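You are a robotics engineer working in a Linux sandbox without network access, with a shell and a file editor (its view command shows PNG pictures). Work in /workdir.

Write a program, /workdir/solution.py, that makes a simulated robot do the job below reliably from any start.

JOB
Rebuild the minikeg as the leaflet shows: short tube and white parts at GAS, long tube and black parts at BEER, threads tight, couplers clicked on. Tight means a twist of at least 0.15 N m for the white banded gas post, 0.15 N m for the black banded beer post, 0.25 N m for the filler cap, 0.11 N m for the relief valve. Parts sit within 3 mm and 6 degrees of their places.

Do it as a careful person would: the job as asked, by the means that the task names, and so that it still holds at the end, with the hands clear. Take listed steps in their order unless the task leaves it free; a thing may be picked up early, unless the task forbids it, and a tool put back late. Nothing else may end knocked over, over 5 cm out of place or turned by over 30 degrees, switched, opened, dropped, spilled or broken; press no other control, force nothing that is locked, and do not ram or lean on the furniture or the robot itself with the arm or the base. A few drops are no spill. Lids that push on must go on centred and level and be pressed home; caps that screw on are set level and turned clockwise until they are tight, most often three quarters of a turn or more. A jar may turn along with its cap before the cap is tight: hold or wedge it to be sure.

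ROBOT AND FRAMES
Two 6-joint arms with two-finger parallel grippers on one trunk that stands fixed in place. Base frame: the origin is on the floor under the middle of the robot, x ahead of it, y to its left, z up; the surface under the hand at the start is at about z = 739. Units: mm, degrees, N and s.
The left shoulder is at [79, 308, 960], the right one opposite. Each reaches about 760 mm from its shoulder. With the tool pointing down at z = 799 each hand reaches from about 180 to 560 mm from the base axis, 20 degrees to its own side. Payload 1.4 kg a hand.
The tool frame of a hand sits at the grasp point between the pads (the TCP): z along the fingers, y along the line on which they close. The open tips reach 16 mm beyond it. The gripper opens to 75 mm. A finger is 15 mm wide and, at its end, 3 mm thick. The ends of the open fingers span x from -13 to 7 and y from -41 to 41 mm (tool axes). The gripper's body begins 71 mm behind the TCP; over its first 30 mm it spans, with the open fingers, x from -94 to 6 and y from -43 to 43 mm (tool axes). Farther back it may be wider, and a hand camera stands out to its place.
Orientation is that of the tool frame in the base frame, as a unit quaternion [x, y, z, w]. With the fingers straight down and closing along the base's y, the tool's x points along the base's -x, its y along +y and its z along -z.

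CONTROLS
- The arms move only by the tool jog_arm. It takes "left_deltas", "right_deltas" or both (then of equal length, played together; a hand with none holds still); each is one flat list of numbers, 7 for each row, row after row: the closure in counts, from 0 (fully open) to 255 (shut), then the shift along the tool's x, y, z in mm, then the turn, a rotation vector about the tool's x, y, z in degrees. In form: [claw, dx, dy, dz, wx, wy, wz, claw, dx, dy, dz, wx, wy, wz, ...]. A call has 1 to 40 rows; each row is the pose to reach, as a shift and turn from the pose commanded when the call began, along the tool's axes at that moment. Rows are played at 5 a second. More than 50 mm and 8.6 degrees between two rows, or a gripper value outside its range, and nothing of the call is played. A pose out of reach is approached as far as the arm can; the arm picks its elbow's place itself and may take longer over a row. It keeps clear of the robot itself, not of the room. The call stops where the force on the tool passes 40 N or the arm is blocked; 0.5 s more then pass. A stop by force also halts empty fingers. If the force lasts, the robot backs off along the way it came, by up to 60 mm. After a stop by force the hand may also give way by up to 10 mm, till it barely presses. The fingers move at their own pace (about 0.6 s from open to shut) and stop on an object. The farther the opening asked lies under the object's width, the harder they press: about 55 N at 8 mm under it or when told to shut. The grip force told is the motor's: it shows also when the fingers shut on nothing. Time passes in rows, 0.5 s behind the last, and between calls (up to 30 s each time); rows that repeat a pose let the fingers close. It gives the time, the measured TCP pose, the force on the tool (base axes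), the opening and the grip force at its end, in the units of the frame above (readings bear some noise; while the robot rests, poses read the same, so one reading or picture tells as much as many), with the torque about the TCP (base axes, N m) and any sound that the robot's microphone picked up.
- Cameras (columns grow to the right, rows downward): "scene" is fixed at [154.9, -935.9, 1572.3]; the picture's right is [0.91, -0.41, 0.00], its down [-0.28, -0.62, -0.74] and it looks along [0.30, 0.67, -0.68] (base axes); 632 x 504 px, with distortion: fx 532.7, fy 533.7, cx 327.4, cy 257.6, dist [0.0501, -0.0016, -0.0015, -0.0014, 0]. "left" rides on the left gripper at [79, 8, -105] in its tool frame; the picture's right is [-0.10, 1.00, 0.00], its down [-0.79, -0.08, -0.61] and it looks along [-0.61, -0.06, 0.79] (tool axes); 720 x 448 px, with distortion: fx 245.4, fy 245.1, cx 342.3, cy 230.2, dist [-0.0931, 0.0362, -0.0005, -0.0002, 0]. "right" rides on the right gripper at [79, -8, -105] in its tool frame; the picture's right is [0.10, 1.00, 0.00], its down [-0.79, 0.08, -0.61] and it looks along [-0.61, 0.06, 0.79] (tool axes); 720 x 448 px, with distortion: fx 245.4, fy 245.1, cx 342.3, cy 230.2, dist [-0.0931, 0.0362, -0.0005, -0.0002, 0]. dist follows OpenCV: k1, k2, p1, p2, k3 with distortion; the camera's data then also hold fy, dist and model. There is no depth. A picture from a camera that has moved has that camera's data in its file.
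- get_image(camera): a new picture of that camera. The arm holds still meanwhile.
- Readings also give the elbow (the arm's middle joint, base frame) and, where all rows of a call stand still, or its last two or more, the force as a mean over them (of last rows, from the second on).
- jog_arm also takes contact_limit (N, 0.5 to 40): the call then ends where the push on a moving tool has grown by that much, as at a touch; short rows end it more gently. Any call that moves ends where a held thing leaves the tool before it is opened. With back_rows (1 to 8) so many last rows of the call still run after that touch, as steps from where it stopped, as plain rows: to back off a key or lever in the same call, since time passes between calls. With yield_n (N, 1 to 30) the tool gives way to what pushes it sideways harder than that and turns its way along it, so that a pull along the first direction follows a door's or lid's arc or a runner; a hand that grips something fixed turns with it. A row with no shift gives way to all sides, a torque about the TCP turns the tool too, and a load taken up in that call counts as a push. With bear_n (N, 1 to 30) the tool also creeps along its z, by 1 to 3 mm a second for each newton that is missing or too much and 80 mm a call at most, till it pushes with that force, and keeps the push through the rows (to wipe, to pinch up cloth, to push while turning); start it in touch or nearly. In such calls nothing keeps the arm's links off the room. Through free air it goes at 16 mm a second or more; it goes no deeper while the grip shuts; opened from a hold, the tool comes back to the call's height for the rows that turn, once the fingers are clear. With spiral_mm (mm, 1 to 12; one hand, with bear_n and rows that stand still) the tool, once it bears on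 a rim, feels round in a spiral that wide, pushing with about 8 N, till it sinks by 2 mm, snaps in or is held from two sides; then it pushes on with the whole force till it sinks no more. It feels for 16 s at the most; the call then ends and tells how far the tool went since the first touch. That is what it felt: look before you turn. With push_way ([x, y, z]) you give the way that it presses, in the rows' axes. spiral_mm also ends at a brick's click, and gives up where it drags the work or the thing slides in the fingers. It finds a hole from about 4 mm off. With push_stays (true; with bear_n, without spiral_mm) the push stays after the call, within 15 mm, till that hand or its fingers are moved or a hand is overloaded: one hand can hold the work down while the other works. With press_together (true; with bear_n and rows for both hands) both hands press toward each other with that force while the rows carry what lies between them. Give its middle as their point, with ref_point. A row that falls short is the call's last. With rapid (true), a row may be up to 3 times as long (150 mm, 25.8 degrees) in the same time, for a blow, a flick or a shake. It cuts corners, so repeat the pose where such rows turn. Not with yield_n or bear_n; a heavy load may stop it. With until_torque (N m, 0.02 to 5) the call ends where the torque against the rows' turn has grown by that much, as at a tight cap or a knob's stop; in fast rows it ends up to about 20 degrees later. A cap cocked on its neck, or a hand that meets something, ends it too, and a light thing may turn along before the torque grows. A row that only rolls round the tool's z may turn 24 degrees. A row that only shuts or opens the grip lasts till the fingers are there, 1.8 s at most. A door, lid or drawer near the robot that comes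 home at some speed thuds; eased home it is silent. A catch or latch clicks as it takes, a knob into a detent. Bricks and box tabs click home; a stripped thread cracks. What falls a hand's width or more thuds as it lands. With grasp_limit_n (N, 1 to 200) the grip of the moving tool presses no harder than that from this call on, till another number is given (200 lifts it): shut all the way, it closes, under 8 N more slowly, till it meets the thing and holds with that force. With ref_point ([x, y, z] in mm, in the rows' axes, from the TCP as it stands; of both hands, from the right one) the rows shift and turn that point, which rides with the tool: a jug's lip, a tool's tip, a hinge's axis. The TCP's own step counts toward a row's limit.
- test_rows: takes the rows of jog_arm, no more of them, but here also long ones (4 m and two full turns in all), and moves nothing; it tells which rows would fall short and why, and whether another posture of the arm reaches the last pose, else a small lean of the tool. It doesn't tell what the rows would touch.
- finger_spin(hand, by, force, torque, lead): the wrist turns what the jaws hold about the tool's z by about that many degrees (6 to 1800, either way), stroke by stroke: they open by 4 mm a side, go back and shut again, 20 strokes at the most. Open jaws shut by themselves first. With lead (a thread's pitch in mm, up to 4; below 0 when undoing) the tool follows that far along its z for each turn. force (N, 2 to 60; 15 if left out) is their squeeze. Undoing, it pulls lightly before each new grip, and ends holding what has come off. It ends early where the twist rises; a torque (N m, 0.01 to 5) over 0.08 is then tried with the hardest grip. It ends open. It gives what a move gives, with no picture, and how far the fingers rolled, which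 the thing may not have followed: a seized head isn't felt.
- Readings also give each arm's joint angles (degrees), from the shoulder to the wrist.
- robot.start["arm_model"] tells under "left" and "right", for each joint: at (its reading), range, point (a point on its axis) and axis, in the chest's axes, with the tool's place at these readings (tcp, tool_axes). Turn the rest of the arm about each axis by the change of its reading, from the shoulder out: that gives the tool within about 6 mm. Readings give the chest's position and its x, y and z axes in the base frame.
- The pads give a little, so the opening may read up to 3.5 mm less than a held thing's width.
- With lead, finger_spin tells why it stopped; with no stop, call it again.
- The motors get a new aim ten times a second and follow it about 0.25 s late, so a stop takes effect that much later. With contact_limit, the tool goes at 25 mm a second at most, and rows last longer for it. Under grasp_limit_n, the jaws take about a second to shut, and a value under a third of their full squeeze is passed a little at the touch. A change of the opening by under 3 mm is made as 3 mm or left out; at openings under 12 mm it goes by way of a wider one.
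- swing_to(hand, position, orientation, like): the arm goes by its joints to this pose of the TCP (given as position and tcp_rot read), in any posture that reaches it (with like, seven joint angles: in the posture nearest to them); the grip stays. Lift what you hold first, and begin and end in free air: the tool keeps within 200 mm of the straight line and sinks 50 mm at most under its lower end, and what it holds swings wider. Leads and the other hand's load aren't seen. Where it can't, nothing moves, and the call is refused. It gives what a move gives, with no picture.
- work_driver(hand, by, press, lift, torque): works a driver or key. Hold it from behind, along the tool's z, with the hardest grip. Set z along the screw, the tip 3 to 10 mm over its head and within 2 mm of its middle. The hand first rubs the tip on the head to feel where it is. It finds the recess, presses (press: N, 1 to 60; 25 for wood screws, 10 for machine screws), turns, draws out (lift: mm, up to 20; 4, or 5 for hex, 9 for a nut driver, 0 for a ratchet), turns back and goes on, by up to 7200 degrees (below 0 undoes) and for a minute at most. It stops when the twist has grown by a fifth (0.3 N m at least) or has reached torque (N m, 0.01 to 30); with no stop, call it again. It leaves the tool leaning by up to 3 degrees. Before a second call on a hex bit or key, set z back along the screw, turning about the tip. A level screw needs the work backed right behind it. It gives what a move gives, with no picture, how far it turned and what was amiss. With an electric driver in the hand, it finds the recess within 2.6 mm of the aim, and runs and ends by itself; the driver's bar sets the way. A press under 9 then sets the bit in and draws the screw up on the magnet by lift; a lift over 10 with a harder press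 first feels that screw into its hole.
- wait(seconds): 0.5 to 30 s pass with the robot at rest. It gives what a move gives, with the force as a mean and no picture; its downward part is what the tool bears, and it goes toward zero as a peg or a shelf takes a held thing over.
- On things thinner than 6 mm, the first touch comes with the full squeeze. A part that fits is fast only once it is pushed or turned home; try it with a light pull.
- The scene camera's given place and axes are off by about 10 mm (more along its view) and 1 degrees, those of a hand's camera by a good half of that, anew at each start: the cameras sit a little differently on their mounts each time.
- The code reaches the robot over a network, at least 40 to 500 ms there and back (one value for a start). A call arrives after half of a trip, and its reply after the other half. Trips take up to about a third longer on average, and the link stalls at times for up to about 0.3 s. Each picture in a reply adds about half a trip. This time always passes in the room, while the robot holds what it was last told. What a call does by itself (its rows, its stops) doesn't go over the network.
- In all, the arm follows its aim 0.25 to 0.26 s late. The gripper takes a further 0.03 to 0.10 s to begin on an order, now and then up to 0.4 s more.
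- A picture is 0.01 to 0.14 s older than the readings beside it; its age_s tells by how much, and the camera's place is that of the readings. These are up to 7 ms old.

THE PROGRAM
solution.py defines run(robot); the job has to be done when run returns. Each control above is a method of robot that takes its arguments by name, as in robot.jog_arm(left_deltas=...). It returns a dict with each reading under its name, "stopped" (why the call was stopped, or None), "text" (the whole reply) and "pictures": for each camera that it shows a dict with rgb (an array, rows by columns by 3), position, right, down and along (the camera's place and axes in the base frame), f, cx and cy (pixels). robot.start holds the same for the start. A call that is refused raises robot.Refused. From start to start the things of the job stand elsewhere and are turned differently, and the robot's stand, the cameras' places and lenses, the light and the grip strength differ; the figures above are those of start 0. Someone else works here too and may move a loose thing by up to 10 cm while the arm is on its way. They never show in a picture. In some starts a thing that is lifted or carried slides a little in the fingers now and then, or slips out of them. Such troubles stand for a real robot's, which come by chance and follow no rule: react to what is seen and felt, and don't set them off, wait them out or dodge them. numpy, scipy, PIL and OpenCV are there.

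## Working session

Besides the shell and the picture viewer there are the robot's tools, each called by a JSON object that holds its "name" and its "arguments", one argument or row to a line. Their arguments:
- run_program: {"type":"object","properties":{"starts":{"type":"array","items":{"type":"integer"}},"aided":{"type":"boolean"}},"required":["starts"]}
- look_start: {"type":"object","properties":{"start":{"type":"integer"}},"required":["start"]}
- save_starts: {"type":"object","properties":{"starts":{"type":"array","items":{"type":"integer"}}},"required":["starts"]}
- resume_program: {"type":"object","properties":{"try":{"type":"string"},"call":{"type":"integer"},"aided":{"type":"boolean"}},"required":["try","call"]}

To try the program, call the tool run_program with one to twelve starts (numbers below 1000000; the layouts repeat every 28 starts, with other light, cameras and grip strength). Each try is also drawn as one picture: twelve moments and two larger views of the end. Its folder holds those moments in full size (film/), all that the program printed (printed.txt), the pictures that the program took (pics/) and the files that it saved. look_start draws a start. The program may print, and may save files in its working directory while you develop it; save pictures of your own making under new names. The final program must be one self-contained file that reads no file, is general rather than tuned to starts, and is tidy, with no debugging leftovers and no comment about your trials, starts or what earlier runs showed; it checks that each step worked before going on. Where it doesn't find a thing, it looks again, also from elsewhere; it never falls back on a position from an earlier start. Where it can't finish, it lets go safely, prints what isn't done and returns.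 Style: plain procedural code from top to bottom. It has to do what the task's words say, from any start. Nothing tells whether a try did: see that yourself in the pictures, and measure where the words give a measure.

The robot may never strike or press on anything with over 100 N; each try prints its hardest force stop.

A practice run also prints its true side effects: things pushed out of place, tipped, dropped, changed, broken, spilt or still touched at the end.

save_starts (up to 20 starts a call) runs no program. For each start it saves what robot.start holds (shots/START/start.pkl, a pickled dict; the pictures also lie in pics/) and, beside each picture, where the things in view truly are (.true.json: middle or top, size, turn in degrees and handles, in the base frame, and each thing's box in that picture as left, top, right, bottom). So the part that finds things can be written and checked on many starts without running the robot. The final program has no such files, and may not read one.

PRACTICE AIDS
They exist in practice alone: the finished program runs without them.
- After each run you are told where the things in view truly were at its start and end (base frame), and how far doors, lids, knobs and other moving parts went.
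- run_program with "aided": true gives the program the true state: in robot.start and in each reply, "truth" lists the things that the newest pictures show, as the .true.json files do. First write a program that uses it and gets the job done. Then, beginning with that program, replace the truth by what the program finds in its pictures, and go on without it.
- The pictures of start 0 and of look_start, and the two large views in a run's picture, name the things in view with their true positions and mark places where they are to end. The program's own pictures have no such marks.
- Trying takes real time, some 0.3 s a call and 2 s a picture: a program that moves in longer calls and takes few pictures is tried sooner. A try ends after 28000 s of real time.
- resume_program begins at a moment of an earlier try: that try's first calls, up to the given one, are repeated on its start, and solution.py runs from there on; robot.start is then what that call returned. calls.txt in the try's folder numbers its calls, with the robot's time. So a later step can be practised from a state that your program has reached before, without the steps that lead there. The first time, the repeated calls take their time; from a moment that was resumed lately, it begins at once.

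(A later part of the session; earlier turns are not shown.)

```bash
cd /workdir && cat src/10_geometry.py src/20_hand.py src/35_parts.py
```

```text
import itertools

import cv2
import numpy as np
from scipy.spatial import ConvexHull
from scipy.spatial.transform import Rotation

HANDS = ("left", "right")
OTHER = {"left": "right", "right": "left"}
MIRROR = {"left": -1, "right": 1}
X, Y, Z = np.eye(3)
RANDOM = np.random.default_rng(0)


# ---------------------------------------------------------------- geometry

def unit(v):
    v = np.asarray(v, float)
    return v / (np.linalg.norm(v, axis=-1, keepdims=True) + 1e-12)


def norm(v):
    return np.linalg.norm(v, axis=-1)


def cos_sin(degrees):
    return np.cos(np.radians(degrees)), np.sin(np.radians(degrees))


def rx(degrees):
    c, s = cos_sin(degrees)
    return np.array([[1, 0, 0], [0, c, -s], [0, s, c]])


def ry(degrees):
    c, s = cos_sin(degrees)
    return np.array([[c, 0, s], [0, 1, 0], [-s, 0, c]])


def rz(degrees):
    c, s = cos_sin(degrees)
    return np.array([[c, -s, 0], [s, c, 0], [0, 0, 1]])


def pose(R=np.eye(3), p=(0, 0, 0)):
    T = np.eye(4)
    T[:3, :3], T[:3, 3] = R, p
    return T


def shift(p):
    return pose(p=p)


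def inverse(T):
    return pose(T[:3, :3].T, -T[:3, :3].T @ T[:3, 3])


def apply(T, points):
    return np.asarray(points, float) @ T[:3, :3].T + T[:3, 3]


def from_step(step):
    """The pose for a shift in mm and a rotation vector in degrees."""
    return pose(cv2.Rodrigues(np.radians(np.asarray(step[3:], float)))[0], step[:3])


def to_step(T):
    return np.r_[T[:3, 3], Rotation.from_matrix(T[:3, :3]).as_rotvec(degrees=True)]


def heading(v):
    return np.degrees(np.arctan2(v[1], v[0]))


def angle(a, b):
    return np.degrees(np.arccos(np.clip(unit(a) @ unit(b), -1, 1)))


def wrap(degrees):
    return (degrees + 180) % 360 - 180


def turn_onto(a, b):
    """The least rotation that takes direction a to direction b."""
    return from_step(np.r_[0, 0, 0, unit(np.cross(a, b)) * angle(a, b)])[:3, :3]


def corners(xs, ys, zs):
    return np.array(list(itertools.product(xs, ys, zs)), float)


# ---------------------------------------------------------------- kinematics

# Joint angles are counted as on the right arm; the left arm is its mirror image.
ARM_BASE = {"left": np.array([60, 300, 960.0]), "right": np.array([60, -300, 960.0])}
SHOULDER, UPPER_ARM, FOREARM, FOREARM_BEND, WRIST = 20.0, 264.0, 252.24, 13.76, 74.0
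WRIST_TO_TCP = np.array([44.0, 0.0, 166.4])
JOINT_MIN = np.array([-120, -45, 26, -88, -80, -118.0])
JOINT_MAX = np.array([120, 118, 172, 88, 80, 118.0])
LINK_WEIGHTS = np.array([14.4, 9.6, 4.6, 3.9, 6.9])


def chain(hand, q):
    """The tool's pose, and a point and the axis of each joint."""
    base = rz(q[0])
    shoulder = ARM_BASE[hand] + base[:, 0] * SHOULDER
    elbow = shoulder + base @ ry(q[1])[:, 2] * UPPER_ARM
    wrist = elbow + base @ ry(q[1] + q[2] - FOREARM_BEND)[:, 2] * FOREARM
    link = base @ ry(q[1] + q[2] + q[3])
    cuff = wrist + link[:, 2] * WRIST
    R = link @ rx(q[4]) @ rz(q[5])
    points = np.array([ARM_BASE[hand], shoulder, elbow, wrist, cuff, cuff])
    axes = np.array([Z, base[:, 1], base[:, 1], base[:, 1], link[:, 0], R[:, 2]])
    return pose(R, cuff + R @ WRIST_TO_TCP), points, axes


def forward(hand, q):
    return chain(hand, q)[0]


def within_limits(q, margin):
    return np.all(q > JOINT_MIN + margin) and np.all(q < JOINT_MAX - margin)


def solve(hand, T):
    """Joint angles for a tool pose, or None if the arm is too short."""
    cuff = T[:3, 3] - T[:3, :3] @ WRIST_TO_TCP - ARM_BASE[hand]
    q1 = heading(cuff)
    R = rz(-q1) @ T[:3, :3]
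    pitch = np.degrees(np.arctan2(R[0, 2], R[2, 2])) % 360
    q5 = np.degrees(np.arcsin(np.clip(-R[1, 2], -1, 1)))
    q6 = heading((ry(pitch) @ rx(q5)).T @ R[:, 0])
    c, s = cos_sin(pitch)
    out, up = np.hypot(*cuff[:2]) - SHOULDER - WRIST * s, cuff[2] - WRIST * c
    cosine = (out ** 2 + up ** 2 - UPPER_ARM ** 2 - FOREARM ** 2) / (2 * UPPER_ARM * FOREARM)
    if abs(cosine) >= 1:
        return None
    bend = np.arccos(cosine)
    q2 = np.degrees(np.arctan2(out, up) - np.arctan2(FOREARM * np.sin(bend), UPPER_ARM + FOREARM * cosine))
    q3 = np.degrees(bend) + FOREARM_BEND
    return np.array([q1, q2, q3, pitch - q2 - q3, q5, q6])


def gravity_torque(hand, q):
    T, points, axes = chain(hand, q)
    middles = np.vstack([(points[1:4] + points[2:5]) / 2, points[4] + np.outer([30, 80], T[:3, 2])])
    arms = middles[None] - points[:, None]
    lever = arms[..., 0] * axes[:, 1:2] - arms[..., 1] * axes[:, 0:1]
    return np.triu(lever, -1) @ LINK_WEIGHTS / 1000


# ---------------------------------------------------------------- the hands and where they truly are

CAMERA_MOUNT = {"left": from_step([78.93, 7.53, -103.81, -28.44, -31.41, 91.75]),
                "right": from_step([78.15, -6.80, -104.14, -30.55, -27.73, 81.10])}
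# Sections through a finger in tool axes: z, front x, back x, thickness.
FINGER = np.array([[16.3, 4.3, -10.8, 3.4], [6.3, 4.7, -19.8, 4.9], [-3.7, 5.1, -26.5, 6.2], [-13.7, 5.6, -32.9, 7.9],
                   [-23.7, 6.0, -39.3, 11.8], [-33.7, 6.4, -45.9, 15.4], [-43.7, 6.8, -53.2, 19.2], [-53.7, 7.2, -70.0, 22.6]])
# An arm's errors, six numbers each: joint offsets, joint sag per N m, the step of its foot, the step of its camera.
ERROR_MEAN = np.array([[0, 0, 0, 2.2, 0, 0], [0, 0.04, 0.1, 0.3, 0.3, 0], [0] * 6, [0] * 6])
ERROR_SPREAD = np.array([[1, 1, 1, 2, 2, 2.5], [0.001, 0.02, 0.08, 0.3, 0.3, 0.001], [3, 3, 3, 0.5, 1, 0.01],
                         [3.5, 3.5, 7.5, 0.45, 0.45, 0.45]])
errors = {hand: ERROR_MEAN.copy() for hand in HANDS}


def tool_at(hand, q, error=None):
    """Where the tool truly is when the motors read q."""
    offset, sag, foot, _ = errors[hand] if error is None else error
    return shift(ARM_BASE[hand]) @ from_step(foot) @ shift(-ARM_BASE[hand]) @ forward(hand, q + offset + sag * gravity_torque(hand, q))


def joints_for(hand, T, margin=6.0):
    """What the motors read when the tool truly is at T, or None if that is out of reach."""
    offset, sag, foot, _ = errors[hand]
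    q = solve(hand, shift(ARM_BASE[hand]) @ inverse(from_step(foot)) @ shift(-ARM_BASE[hand]) @ T)
    if q is None or not within_limits(q, margin - 8):
        return None
    q = q - offset - sag * gravity_torque(hand, q - offset)
    return q if within_limits(q, margin) else None


def mount(hand, error=None):
    return CAMERA_MOUNT[hand] @ from_step((errors[hand] if error is None else error)[3])


def finger_piece(first, last, side):
    return np.vstack([corners((front, back), (0, side * thick), [z]) for z, front, back, thick in FINGER[first:last + 1]])


# Convex pieces of a hand: the side of the finger that they ride on (0: none), and their corners.
HAND_PIECES = [(side, piece) for side in (-1, 1) for piece in
               (finger_piece(0, 3, side), finger_piece(3, 7, side), corners((-94, 8), (0, side * 27), (-71, -53)))]
HAND_PIECES += [(0, corners((-94, 8), (-43, 43), (-101, -60))), (0, corners((-74, -14), (-30, 30), (-200, -101))),
                (0, corners((-14, 76), (-11, 11), (-128, -114))), (0, apply(pose(ry(-38), (87.5, 0, -118)), corners((-11, 11), (-19, 19), (-12, 12))))]
HAND_PLANES = [(side, np.unique(ConvexHull(piece).equations.round(5), axis=0)) for side, piece in HAND_PIECES]


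def hand_hulls(tool, gap, margin):
    return [(tool @ shift(Y * side * gap / 2), planes, margin) for side, planes in HAND_PLANES]


def finger_outline(hand, gap):
    """The fingers' edges as the hand's own camera sees them."""
    rows = [line([7.5, MIRROR[hand] * -10 - 8, -60.2], [7.5, MIRROR[hand] * -10 + 8, -60.2], -1, 1.5)] if gap > 70 else []
    for side in (-1, 1):
        z, front, back, thick = FINGER.T
        outer = np.c_[front, side * (gap / 2 + thick), z]
        inner = np.c_[back, side * (gap / 2 + 1.3) + 0 * z, z]
        rows += [line(a, b, -side) for a, b in zip(outer, outer[1:])]
        rows += [line(a, b, side) for a, b in zip(inner, inner[1:-1]) if gap > 30]
        rows.append(line([front[0], side * (gap / 2 + 1.2) - 0.5, z[0]], [front[0], side * (gap / 2 + 1.2) + 0.5, z[0]], -1, 0.3))
    return np.vstack(rows)


def make_view(name, picture, joints, gaps):
    """A picture together with the arms' state when it was taken."""
    U, _, V = np.linalg.svd(np.c_[picture["right"], picture["down"], picture["along"]])
    view = dict(name=name, rgb=np.array(picture["rgb"], np.uint8), camera=pose(U @ V, picture["position"]), cylinders=[],
                lens={key: np.asarray(picture[key], float) for key in ("f", "fy", "cx", "cy", "dist")}, q=joints, gap=gaps)
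    view["brightness"] = float(np.median(view["rgb"][::8, ::8]))
    return place_view(view)


def place_view(view, margin=1.0):
    """Puts the view's camera and the hands that block it where the calibration says they were."""
    view["hulls"] = []
    for hand in HANDS:
        tool = tool_at(hand, view["q"][hand])
        if hand == view["name"]:
            view["camera"] = tool @ mount(hand)
            view["hulls"] += hand_hulls(tool, view["gap"][hand], margin / 2)[:-2]
        else:
            view["hulls"] += hand_hulls(tool, view["gap"][hand], margin)
    return view


def read_joints(hand, readings):
    """The motors' angles, sharpened by the tool pose that is read with them."""
    a, sign = readings[hand + "_joint angles"], MIRROR[hand]
    q = np.array([sign * a[0], a[1], a[3], a[4], sign * (a[5] - 90), sign * a[6]])
    T, points, axes = chain(hand, q)
    J = np.r_[np.radians(np.cross(axes, T[:3, 3] - points)).T, axes.T, np.eye(6)]
    turn = Rotation.from_quat(readings[hand + "_tcp_rot"]) * Rotation.from_matrix(T[:3, :3].T)
    miss = np.r_[readings[hand + "_position"] - T[:3, 3], turn.as_rotvec(degrees=True), np.zeros(6)]
    return q + np.linalg.lstsq(J, miss, rcond=None)[0]


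# ---------------------------------------------------------------- the parts' shapes

BENCH, STEEL, WHITE, BLACK, RED, BLUE, BRASS = range(7)


def tube_profile(length):
    return [(0, 3, STEEL), (0, 3.8, STEEL), (length - 2, 3.8, STEEL), (length - 2, 7, STEEL), (length, 7, STEEL), (length, 3.2, BLACK)]


def post_profile(colour):
    return [(0, 10, STEEL), (0, 12.9, STEEL), (19, 12.9, STEEL), (19, 11, colour), (25, 11, STEEL), (25, 9, STEEL),
            (39.5, 9, STEEL), (41, 7.5, STEEL), (41, 3.5, BLACK)]


def coupler_profile(colour):
    return [(0, 10, colour), (0, 14.7, colour), (12, 14.7, colour), (12, 13, colour), (32, 13, colour), (39, 8.5, colour),
            (39, 5, STEEL), (43.5, 5, STEEL), (43.5, 3.7, STEEL), (59, 3.7, STEEL), (59, 0, STEEL)]


# Each part is turned round its z axis and mounted with z up. Rows: z, radius, and the material from there to the next row.
PROFILES = {kind: np.array(rows, float) for kind, rows in {
    "short tube": tube_profile(52), "long tube": tube_profile(130),
    "poppet": [(0, 0, STEEL), (0.4, 2, STEEL), (6, 2, STEEL), (6, 5.5, STEEL), (8.2, 5.5, STEEL), (8.2, 4.8, STEEL), (20, 4.8, RED),
               (20.5, 5.5, RED), (22.3, 5.5, RED), (22.8, 3, STEEL), (25.5, 3, STEEL), (27, 2, STEEL)],
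    "gas post": post_profile(WHITE), "beer post": post_profile(BLACK),
    "ring": [(0, 22, RED), (0, 27.1, RED), (8, 27.1, RED), (8, 22, RED), (0, 22, BENCH)],
    "cap": [(0, 22, STEEL), (0, 26.8, STEEL), (22, 26.8, STEEL), (26, 26, STEEL), (28, 24, STEEL), (28, 5, BLACK)],
    "valve": [(0, 0, BRASS), (0.5, 3.9, BRASS), (8, 3.9, BRASS), (8, 10.4, BRASS), (23, 10.4, BRASS), (23, 8.1, BLUE), (29.5, 8.1, BLUE), (32, 5.5, BLUE)],
    "gas coupler": coupler_profile(WHITE), "beer coupler": coupler_profile(BLACK)}.items()}
# The tilt at which each part lies on its side.
LYING_TILT = {"short tube": 86.5, "long tube": 88.5, "poppet": 90, "gas post": 90, "beer post": 90, "valve": 90, "gas coupler": 94, "beer coupler": 94}
# Heights of a part's lower end over the lid: where it meets the top of what is fitted, where it meets the mouth that it enters,
# where it is safe to let go, how far it is led down, where it comes to rest, and where it sits when it is fast.
HEIGHTS = {kind: dict(zip(("top", "mouth", "safe", "led", "rest", "seat"), row)) for kind, row in {
    "short tube": (15, 15, 11, -24, -35, -35), "long tube": (15, 15, 11, -101, -113, -113), "poppet": (17, 17, 14, 9.5, 10.5, 10.5),
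    "gas post": (38, 15, 17, 8, 4.5, 0), "beer post": (38, 15, 17, 8, 4.5, 0), "ring": (23, 23, 22, 18, 0, 0), "cap": (23, 23, 20, 12, 14, 8.5),
    "valve": (36.5, 36.5, 34, 29.5, 31, 28), "gas coupler": (41, 41, 38, 25, 27, 26), "beer coupler": (41, 41, 38, 25, 27, 26)}.items()}


def kind_of(name):
    return "poppet" if "poppet" in name else name


def length_of(kind):
    return PROFILES[kind][:, 0].max()


def radius_of(kind):
    return PROFILES[kind][:, 1].max()


def middle_of(kind, T):
    return apply(T, Z * length_of(kind) / 2)


def bounds(kind, T):
    return T @ shift(Z * length_of(kind) / 2), (radius_of(kind), length_of(kind) / 2)


def skin(kind, spacing):
    """Rows of point, outward normal, area and material all over the part's surface."""
    rows, profile = [], PROFILES[kind]
    if kind != "ring":
        profile = np.vstack([(0, 0, BLACK), profile, profile[-1] * [1, 0, 1]])
    for (z0, r0, material), (z1, r1, _) in zip(profile, profile[1:]):
        length = np.hypot(z1 - z0, r1 - r0)
        count = int(np.ceil(length / spacing))
        for share in (np.arange(count) + 0.5) / max(count, 1):
            r, out = r0 + share * (r1 - r0), circle(1, spacing=spacing / max(r0, r1))[:, :3]
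            area = np.full(len(out), length / count * 2 * np.pi * r / len(out))
            rows.append(np.c_[out * r + Z * (z0 + share * (z1 - z0)), unit(out * (z1 - z0) + Z * (r0 - r1)), area, 0 * area + material])
    return np.vstack(rows)


SKINS = {kind: skin(kind, 1.5 + radius_of(kind) / 6) for kind in PROFILES}


def balls_of(kind, T):
    points = apply(T, skin(kind, 7)[:, :3])
    return np.c_[points, np.ones(len(points))]


def self_hidden(kind, points, eye):
    """Which of these points on the part its own body hides from the eye."""
    z, r, _ = PROFILES[kind].T
    way = eye - points + 1e-9
    share = np.c_[(z - points[:, 2:]) / way[:, 2:], -(points[:, :2] * way[:, :2]).sum(1) / (way[:, :2] ** 2).sum(1)]
    passing = norm(points[:, None, :2] + share[..., None] * way[:, None, :2])
    solid = np.c_[np.tile(r, (len(points), 1)), np.interp(points[:, 2] + share[:, -1] * way[:, 2], z[:z.argmax() + 1], r[:z.argmax() + 1], 0, 0)]
    return ((share > 1e-6) & (passing < solid - 0.3) & (passing > (r[0] + 0.3 if kind == "ring" else -1))).any(1)


def part_outline(kind):
    """Gives the function that tells the part's outline as seen from an eye in its own frame."""
    z, r, _ = PROFILES[kind].T
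    normals = unit(np.c_[np.diff(z), -np.diff(r)])
    spacing = 1.0 + radius_of(kind) / 20
    rims = [circle(radius, Z * height, 0, spacing) for height, radius in zip(z, r)]

    def outline(eye):
        def facing(points, k):
            way = eye - points
            return normals[k, 0] * (unit(points[:, :2]) * way[:, :2]).sum(1) + normals[k, 1] * way[:, 2] > 0

        rows = []
        for k, rim in enumerate(rims):
            sides = [facing(rim[:, :3], j) for j in (k - 1, k) if 0 <= j < len(normals)]
            if r[k] > 0:
                rows.append(rim[np.any(sides, axis=0)])
        for k, (out, up) in enumerate(normals):
            cosine = (r[k] - up * (eye[2] - z[k]) / max(out, 1e-6)) / (norm(eye[:2]) + 1e-6)
            for side in (-1, 1) if out > 0.1 and abs(cosine) < 1 else ():
                way = rz(heading(eye) + side * np.degrees(np.arccos(cosine)))[:, 0]
                rows.append(line(way * r[k] + Z * z[k], way * r[k + 1] + Z * z[k + 1], 0, spacing))
        rows = np.vstack(rows)
        return rows[~self_hidden(kind, rows[:, :3], eye)]
    return outline
```

```bash
cd /workdir && cat src/50_motion.py src/68_close.py
```

```text
# ---------------------------------------------------------------- keeping clear of things

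class Trouble(Exception):
    """A step didn't go as planned."""


robot_link = dict(robot=None, readings=None)
arms = {hand: dict(q=None, play=np.zeros(6), aim=None, sure=True, claw=0, held=None, way=[]) for hand in HANDS}
# Things to keep clear of, by name: a pose and half sizes, (radius, height) of a cylinder or (x, y, z) of a box.
PLATFORM, WALL = (shift((30, 0, 830)), (130, 480, 30)), (2000, 2000, 2000)
obstacles = {"platform": PLATFORM, "trunk": (shift((-60, 0, 1200)), (110, 400)),
             "bench": (shift((500, 0, 650)), (900, 1500, 100)), "unseen": (shift((500, 0, 790)), (900, 1500, 100)),
             "back wall": (shift(X * (600 + WALL[0])), WALL), "next bench": (shift(-Y * (760 + WALL[1])), WALL)}
# The room's frame lies at the bench's front left corner.
room = {}
BENCH_SIZE, ARM_MARGIN = (750, 1290), 12.0


def surface_points(piece, spacing):
    hull = ConvexHull(piece)
    weights = np.array([(a, b, 24 - a - b) for a in range(25) for b in range(25 - a)]) / 24
    points = np.vstack([piece[hull.vertices]] + [weights @ piece[face] for face in hull.simplices])
    first = np.unique(np.floor(points / spacing), axis=0, return_index=True)[1]
    return np.vstack([piece[hull.vertices], points[first]])


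HAND_POINTS = np.vstack([np.c_[points, np.full(len(points), side)] for side, piece in HAND_PIECES
                         for points in [surface_points(piece, 6 if piece[:, 2].max() > 0 else 16)]])


def tool(hand):
    return tool_at(hand, arms[hand]["q"] + arms[hand]["play"])


def gap(hand):
    return robot_link["readings"][hand + "_gripper_width"]


def bench_z():
    return keg["pose"][2, 3] - LID_HEIGHT


def from_edge(points):
    """How far these points lie inside the bench's edges."""
    local = apply(inverse(room["corner"]), points)[..., :2] * [1, -1]
    return np.minimum(local, BENCH_SIZE - local).min(-1)


def arm_balls(hand, q):
    """Rows of middle and radius that cover an arm as far as its wrist."""
    _, points, axes = chain(hand, q)
    middles = np.vstack([np.linspace(points[1], points[2], 7)[1:], np.linspace(points[2], points[3], 7), points[4], points[4] - 55 * axes[4]])
    return np.c_[middles, np.r_[np.full(6, 45), np.full(7, 58), 42, 42]]


def hand_points(T, opening):
    return apply(T, HAND_POINTS[:, :3] + np.outer(HAND_POINTS[:, 3], Y * opening / 2))


def distance_to(obstacle, points):
    T, half = obstacle
    local = np.abs((points - T[:3, 3]) @ T[:3, :3])
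    excess = (local if len(half) == 3 else np.c_[np.hypot(local[:, 0], local[:, 1]), local[:, 2]]) - half
    return norm(np.maximum(excess, 0)) + np.minimum(excess.max(1), 0)


def surroundings(hand, ignore=(), other_arm=True):
    """All that the hand has to keep clear of."""
    things = [obstacle for name, obstacle in obstacles.items() if name not in ignore]
    things += [(shift(ARM_BASE[side] - 20 * Z), (55, 55)) for side in HANDS if side != hand]
    if keg["pose"] is not None:
        things += [(T @ shift(Z * (low + high + 3) / 2), (radius, (high + 3 - low) / 2)) for T, radius, low, high in keg_cylinders(keg["pose"])]
    return things + arm_shapes(OTHER[hand], arms[OTHER[hand]]["q"]) if other_arm else things


def arm_shapes(hand, q):
    T, held = tool_at(hand, q), arms[hand]["held"]
    shapes = [(shift(ball[:3]), (ball[3] + ARM_MARGIN, ball[3] + ARM_MARGIN)) for ball in arm_balls(hand, q)]
    for side, piece in HAND_PIECES:
        shapes.append((T @ shift((piece.max(0) + piece.min(0) + Y * side * gap(hand)) / 2), np.ptp(piece, axis=0) / 2 + ARM_MARGIN))
    return shapes + ([bounds(held["kind"], T @ held["grip"])] if held else [])


def clearance(hand, q, things, opening, load=None):
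    """The least distance of the arm, the hand and a load's balls from the things."""
    T, arm = tool_at(hand, q), arm_balls(hand, q)
    groups = [np.c_[hand_points(T, opening), np.zeros(len(HAND_POINTS))], arm[3:]]
    if load is not None:
        groups.append(np.c_[apply(T, load[:, :3]), load[:, 3]])
    own = np.vstack([arm[:5], np.r_[ARM_BASE[hand] - 20 * Z, 65]])
    least = min(60.0, (norm(groups[0][::4, None, :3] - own[:, :3]) - own[:, 3]).min())
    if groups[0][:, 0].min() < 240:
        least = min(least, distance_to(PLATFORM, hand_points(forward(hand, q), opening)).min() - 5)
    middles, sizes = np.array([T[:3, 3] for T, _ in things]), np.array([sum(h * h for h in half) ** 0.5 for _, half in things])
    for balls in groups:
        middle = balls[:, :3].mean(0)
        far = norm(middles - middle) - sizes - (norm(balls[:, :3] - middle) + balls[:, 3]).max()
        for k in np.argsort(far):
            if far[k] < least:
                least = min(least, (distance_to(things[k], balls[:, :3]) - balls[:, 3]).min())
    return least


def plan_way(hand, goal):
    """Corner points in joint space of a free way to the goal."""
    start, held = arms[hand]["q"], arms[hand]["held"]
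    things, load = surroundings(hand), balls_of(held["kind"], held["grip"]) if held else None
    ends = [(forward(hand, q)[:3, 3], clearance(hand, q, things, gap(hand), load) - 2) for q in (start, goal)]

    def space(q):
        place, least = forward(hand, q)[:3, 3], clearance(hand, q, things, gap(hand), load)
        return max(least, 4) if least > min([25.0] + [first + 0.15 * max(norm(place - end) - 15, 0) for end, first in ends]) else 0

    def free(a, b):
        length, share = np.abs(b - a) @ [9, 9, 7, 4, 3, 2] + 1, 0.0
        while share < 1:
            step = space(a + share * (b - a))
            if not step:
                return False
            share += step / length
        return True

    def lifted(q):
        T = shift(Z * RANDOM.uniform(0, 90)) @ tool_at(hand, q) @ shift(-Z * max(0, RANDOM.uniform(-60, 60)))
        return [via for via in [joints_for(hand, T, 3)] if via is not None and RANDOM.random() < 0.7]

    for boldness in np.r_[0, np.linspace(0.01, 1.5, 500)]:
        way = [start, goal]
        if boldness:
            way_back = arms[hand]["way"][-2::-1][:RANDOM.integers(1, 6)] if RANDOM.random() < 0.3 * boldness else []
            first, last = [start] + (way_back or lifted(start)), lifted(goal) + [goal]
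            shares = np.sort(RANDOM.beta(0.7, 0.7, RANDOM.integers(3)))[:, None]
            lifts = RANDOM.uniform(0, 30, (len(shares), 2)) @ [[0, -1, 0, 0.7, 0, 0], [0, 0, -1, 0.7, 0, 0]]
            vias = first[-1] + shares * (last[0] - first[-1]) + boldness ** 0.5 * lifts + boldness ** 2 * RANDOM.normal(0, [8, 6, 12, 15, 15, 15], lifts.shape)
            way = first + list(np.clip(vias, JOINT_MIN + 5, JOINT_MAX - 5)) + last
        legs = list(zip(way, way[1:]))
        if all(space(a + share * (b - a)) for share in (0.5, 1, 0.2, 0.8) for a, b in legs) and all(free(a, b) for a, b in legs):
            return way
    raise Trouble("no free way for the %s arm" % hand)


# ---------------------------------------------------------------- moving

# How far each joint trails its aim through friction, and how far the link trails the motor, in degrees.
FRICTION = np.array([0.22, 0.65, 0.6, 0.48, 0.42, 0.35])
PLAY = np.array([0.14, 0.06, 0.0, 0.0, 0.06, 0.04])
PARKED = {"left": np.array([20, -20, 95, 76, 0, 0.0]), "right": np.array([-45, -20, 95, 76, 0, 0.0])}


def take_readings(readings):
    robot_link["readings"] = readings
    for hand, arm in arms.items():
        q = read_joints(hand, readings)
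        if arm["q"] is None:
            arm["aim"] = q
        else:
            arm["play"] = np.clip(arm["play"] - 0.5 * (q - arm["q"]), -PLAY, PLAY)
        arm["q"] = q
    return readings


def call(control, **arguments):
    robot = robot_link["robot"]
    try:
        return take_readings(getattr(robot, control)(**arguments))
    except robot.Refused as refusal:
        raise Trouble("refused: %s" % refusal)


def look(name):
    picture = robot_link["robot"].get_image(camera=name)["pictures"][name]
    view = make_view(name, picture, {hand: arms[hand]["q"] + arms[hand]["play"] for hand in HANDS}, {hand: gap(hand) for hand in HANDS})
    view["cylinders"] = [] if keg["pose"] is None else keg_cylinders(keg["pose"])
    return view


def lose_aim(hand):
    """The robot has changed the arm's aim by itself; it lies near where the arm is."""
    arms[hand].update(aim=arms[hand]["q"], sure=False)


def send(hand, aims, **options):
    """Plays joint aims as rows, with more rows put between those that lie too far apart."""
    arm = arms[hand]
    rows, last = [], arm["aim"]
    limits = np.array([48, 8.3]) * (3 if options.get("rapid") else 1)
    for aim in aims:
        step = to_step(inverse(forward(hand, last)) @ forward(hand, aim))
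        rows += list(np.linspace(last, aim, int(max(norm(step.reshape(2, 3)) / limits)) + 2)[1:])
        last = aim
    for first in range(0, len(rows), 40):
        back = inverse(forward(hand, arm["aim"]))
        deltas = np.ravel([np.r_[arm["claw"], to_step(back @ forward(hand, q))] for q in rows[first:first + 40]])
        reply = call("jog_arm", **{hand + "_deltas": deltas.tolist()}, **options)
        arm["aim"] = rows[first:first + 40][-1]
        if "out of reach" in reply["text"]:
            reply["stopped"] = "out of reach"
        if reply["stopped"]:
            lose_aim(hand)
            break
    return reply


def follow(hand, path, free=True, **options):
    """Leads the joints along a path, aiming ahead of each by its friction."""
    arm = arms[hand]
    lead, aims = arm["aim"] - arm["q"], []
    for before, q in zip([arm["q"]] + list(path), path):
        pace = np.tanh(np.abs(q - before) / 0.12)
        lead = (1 - pace) * 0.7 * lead + pace * np.sign(q - before) * FRICTION
        aims.append(q + lead)
    reply = send(hand, aims + aims[-1:], **options)
    if free and not reply["stopped"]:
        surprise = arm["q"] + lead - arm["aim"]
        arm["aim"] = arm["aim"] + surprise - np.clip((0.8 if arm["sure"] else 0.3) * surprise, -1.5 * FRICTION, 1.5 * FRICTION)
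        arm["sure"] = True
    return reply


def eased(count):
    """Shares of a way, in steps of at most 1 / count, that begin and end slowly."""
    n = int(np.ceil(count + 1.5))
    steps = np.minimum(1, np.minimum(np.arange(1, n + 1) / 2, np.arange(n, 0, -1) / 3))
    return np.cumsum(steps) / steps.sum()


def travel(hand, goal):
    """Takes the arm through free air to these joint angles."""
    for _ in range(3):
        way = arms[hand]["way"] = plan_way(hand, goal)
        fine = np.vstack([np.linspace(a, b, 12) for a, b in zip(way, way[1:])])
        poses = [forward(hand, q) for q in fine]
        steps = np.array([norm(to_step(inverse(a) @ b).reshape(2, 3)) for a, b in zip(poses, poses[1:])])
        rows = np.r_[0, np.cumsum((steps / ([40, 12] if arms[hand]["held"] else [55, 18])).max(1))]
        path = np.array([np.interp(eased(rows[-1]) * rows[-1], rows, joint) for joint in fine.T]).T
        reply = follow(hand, path, rapid=True)
        if reply["stopped"]:
            raise Trouble("stopped on the way: %s" % reply["stopped"])
        if np.abs(arms[hand]["q"] - goal).max() < 4:
            return
    raise Trouble("the %s arm doesn't get there" % hand)


def travel_to_any(hand, goals):
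    """Takes the arm to one of the first of these postures that it can get to."""
    for index in (0, 1, 2, 4, 7, 11, 17, 25, 40):
        try:
            if index < len(goals):
                return travel(hand, goals[index])
        except Trouble:
            note("  no way to", index)
            continue
    raise Trouble("the %s arm finds no place to look from" % hand)


def straight(hand, A, B, speed=60.0, margin=2.0):
    """Joint angles row by row along the straight way between two tool poses, or None."""
    step = to_step(inverse(A) @ B)
    path = [joints_for(hand, A @ from_step(step * share), margin) for share in eased(max(norm(step[:3]) * 5 / speed, norm(step[3:]) / 7))]
    return None if any(q is None for q in path) else path


def glide(hand, T, speed=60.0, **options):
    """Moves the tool straight to T."""
    path = straight(hand, tool(hand), T, speed)
    if path is None:
        raise Trouble("out of reach for the %s arm" % hand)
    play = np.clip(arms[hand]["play"] - 0.5 * (path[-1] - arms[hand]["q"]), -PLAY, PLAY)
    return follow(hand, [q - play for q in path], **options)


def settle(hand, point, target, tolerance=0.5, tries=8):
    """Nudges shoulder and wrist till a point that rides with the tool is over the target."""
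    arm, used = arms[hand], [1, 3, 4]
    for attempt in range(tries + 1):
        here = apply(tool(hand), point)
        miss = target - here
        if attempt == tries or norm(miss * [1, 1, 0.3]) < tolerance * (1 + 0.1 * attempt):
            return norm(miss[:2])
        _, points, axes = chain(hand, arm["q"])
        J = np.radians(np.cross(axes, here - points)).T[:, used] * [[1], [1], [0.3]]
        change = np.zeros(6)
        change[used] = np.linalg.solve(J.T @ J + np.diag([1.5, 0.2, 0.2]), J.T @ (miss * [1, 1, 0.3]))
        lead = arm["aim"] - arm["q"]
        ahead = np.sign(change) * np.maximum(np.sign(change) * lead, 0.55 * FRICTION)
        aim = arm["q"] + np.where(np.abs(change) > 0.06, ahead + 0.8 * change, 0.7 * lead)
        send(hand, [aim, aim])


def set_jaws(hand, opening, **options):
    arms[hand]["claw"] = float(np.clip(255 * (1 - opening / 75), 0, 255))
    return send(hand, [arms[hand]["aim"]], **options)


def aimed(yaw, tilt=0.0, lean=0.0):
    """A tool attitude: straight down with the camera looking toward yaw, then fingers swung that way by tilt and aside by lean."""
    return rz(yaw) @ ry(180 - tilt) @ rx(lean)


def park(hand):
    """Takes the arm to its own side; the other arm goes first if it is in the way."""
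    if np.abs(arms[hand]["q"] - PARKED[hand]).max() > 4:
        try:
            travel(hand, PARKED[hand])
        except Trouble:
            note("  park both")
            for side in (OTHER[hand], hand):
                travel(side, PARKED[side])


# ---------------------------------------------------------------- measuring a part from close by

# Weights of lightness, redness and blueness that single out each strongly coloured material.
HUES = {RED: (0, 1, 0.6), BLUE: (0, -0.3, 1), BRASS: (0, -0.8, -0.8)}
# The least score at which a part counts as seen.
SEEN = 5.0
FINE_SKINS = {kind: skin(kind, 0.8 + radius_of(kind) / 8) for kind in PROFILES}


def edge_odds(view, centre, reach):
    """The view with the log odds that an outline runs through each pixel about the centre, stacked for eight directions."""
    half = int(min(reach * view["lens"]["f"] / apply(inverse(view["camera"]), centre)[2].clip(1), 160))
    first, grid = np.rint(pixels(view, centre)) - half, np.mgrid[:2 * half, :2 * half].T
    image = cv2.GaussianBlur(sample(view["rgb"], first + grid), (0, 0), 0.55)
    grey = image.mean(2, keepdims=True)
    gy, gx = np.gradient(np.dstack([grey, 1.3 * (image - grey)]), axis=(0, 1))
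    a, b = (gx * gx - gy * gy).sum(2), 2 * (gx * gy).sum(2)
    power, way = np.hypot(a, b), np.arctan2(b, a) / 2
    across = np.dstack([np.cos(way), np.sin(way)])
    crest = (power > sample(power, grid + across)) & (power >= sample(power, grid - across))
    edges = crest * power / (power + (1.5 + 0.025 * grey[..., 0]) ** 2 + 0.5 * cv2.GaussianBlur(power, (0, 0), 3))
    layers = [np.float32(2.5 * edges * np.cos(way - k * np.pi / 8) ** 16) for k in range(8)]
    layers = [np.log((cv2.GaussianBlur(each, (0, 0), 1) + 0.15) / (cv2.GaussianBlur(each, (0, 0), 5) + 0.19)) for each in layers]
    return dict(view, edges=np.vstack([np.pad(each[1:-1, 1:-1], 1) for each in layers]), first=first)


def pose_scores(view, kind, T, poses):
    """How well the view's edges and hues suit the part at each of these poses near T."""
    eye, size = apply(inverse(T), view["camera"][:3, 3]), view["edges"].shape[1]

    def placed(points):
        return pixels(view, points @ poses[:, :3, :3].transpose(0, 2, 1) + poses[:, None, :3, 3])
    scores, rows = np.zeros(len(poses)), part_outline(kind)(eye)
    rows = rows[visible(view, apply(T, rows[:, :3]))]
    if len(rows):
        along = pixels(view, apply(T, rows[:, :3] + rows[:, 3:6])) - pixels(view, apply(T, rows[:, :3]))
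        way = np.rint(np.arctan2(along[:, 0], -along[:, 1]) * 8 / np.pi) % 8
        odds = sample(view["edges"], np.clip(placed(rows[:, :3]) - view["first"], 0, size - 1) + np.outer(way, [0, size]))
        scores += odds @ np.minimum(norm(along) * (0.4 + radius_of(kind) / 50), 1)
    rows = FINE_SKINS[kind]
    rows = rows[np.isin(rows[:, 7], list(HUES)) & (rows[:, 3:6] @ eye > 0)]
    rows = rows[visible(view, apply(T, rows[:, :3])) & ~self_hidden(kind, rows[:, :3], eye)]
    if len(rows):
        hues = ((shades(sample(view["rgb"], placed(rows[:, :3]))) - tints[view["name"]][0]) * [HUES[each] for each in rows[:, 7]]).sum(2)
        scores += np.tanh(np.maximum(hues - 0.08, 0) / 0.3) @ (rows[:, 3:6] @ unit(eye) * rows[:, 6]) * 4 / radius_of(kind)
    return scores


def search_part(views, kind, T, spread, pivot=None):
    """The part's likeliest pose about T and its score; spread is the usual miss along the pivot's axes in mm and round them in degrees."""
    pivot = shift(middle_of(kind, T)) if pivot is None else pivot
    views = [edge_odds(view, middle_of(kind, T), length_of(kind) / 2 + radius_of(kind) + 25) for view in views]
    spread = np.asarray(spread, float)
    fine = np.minimum(np.repeat([1, 100 / (length_of(kind) + radius_of(kind))], 3), spread)
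    steps, best = np.zeros((1, 6)), T
    for count, width in ((5000, None), (1500, 1.0), (500, 0.7), (400, 0.45), (300, 0.3), (300, 0.2), (200, 0.1)):
        noise = RANDOM.normal(size=(count, 6)) * (fine * width if width else spread * RANDOM.uniform(0.5, 2.5, (count, 1)))
        steps = np.vstack([steps, steps[RANDOM.integers(len(steps), size=count)] + noise])
        moves = np.tile(np.eye(4), (len(steps), 1, 1))
        moves[:, :3, :3], moves[:, :3, 3] = Rotation.from_rotvec(steps[:, 3:], degrees=True).as_matrix(), steps[:, :3]
        poses = pivot @ moves @ inverse(pivot) @ T
        scores = sum(pose_scores(view, kind, best, poses) for view in views)
        order = np.argsort(2.5 * np.log1p((steps / (spread + 1e-6)) ** 2).sum(1) - scores)
        steps, best = steps[order[:count // 100]], poses[order[0]]
    return best, sum(pose_scores(view, kind, best, best[None]) for view in views).item()
```

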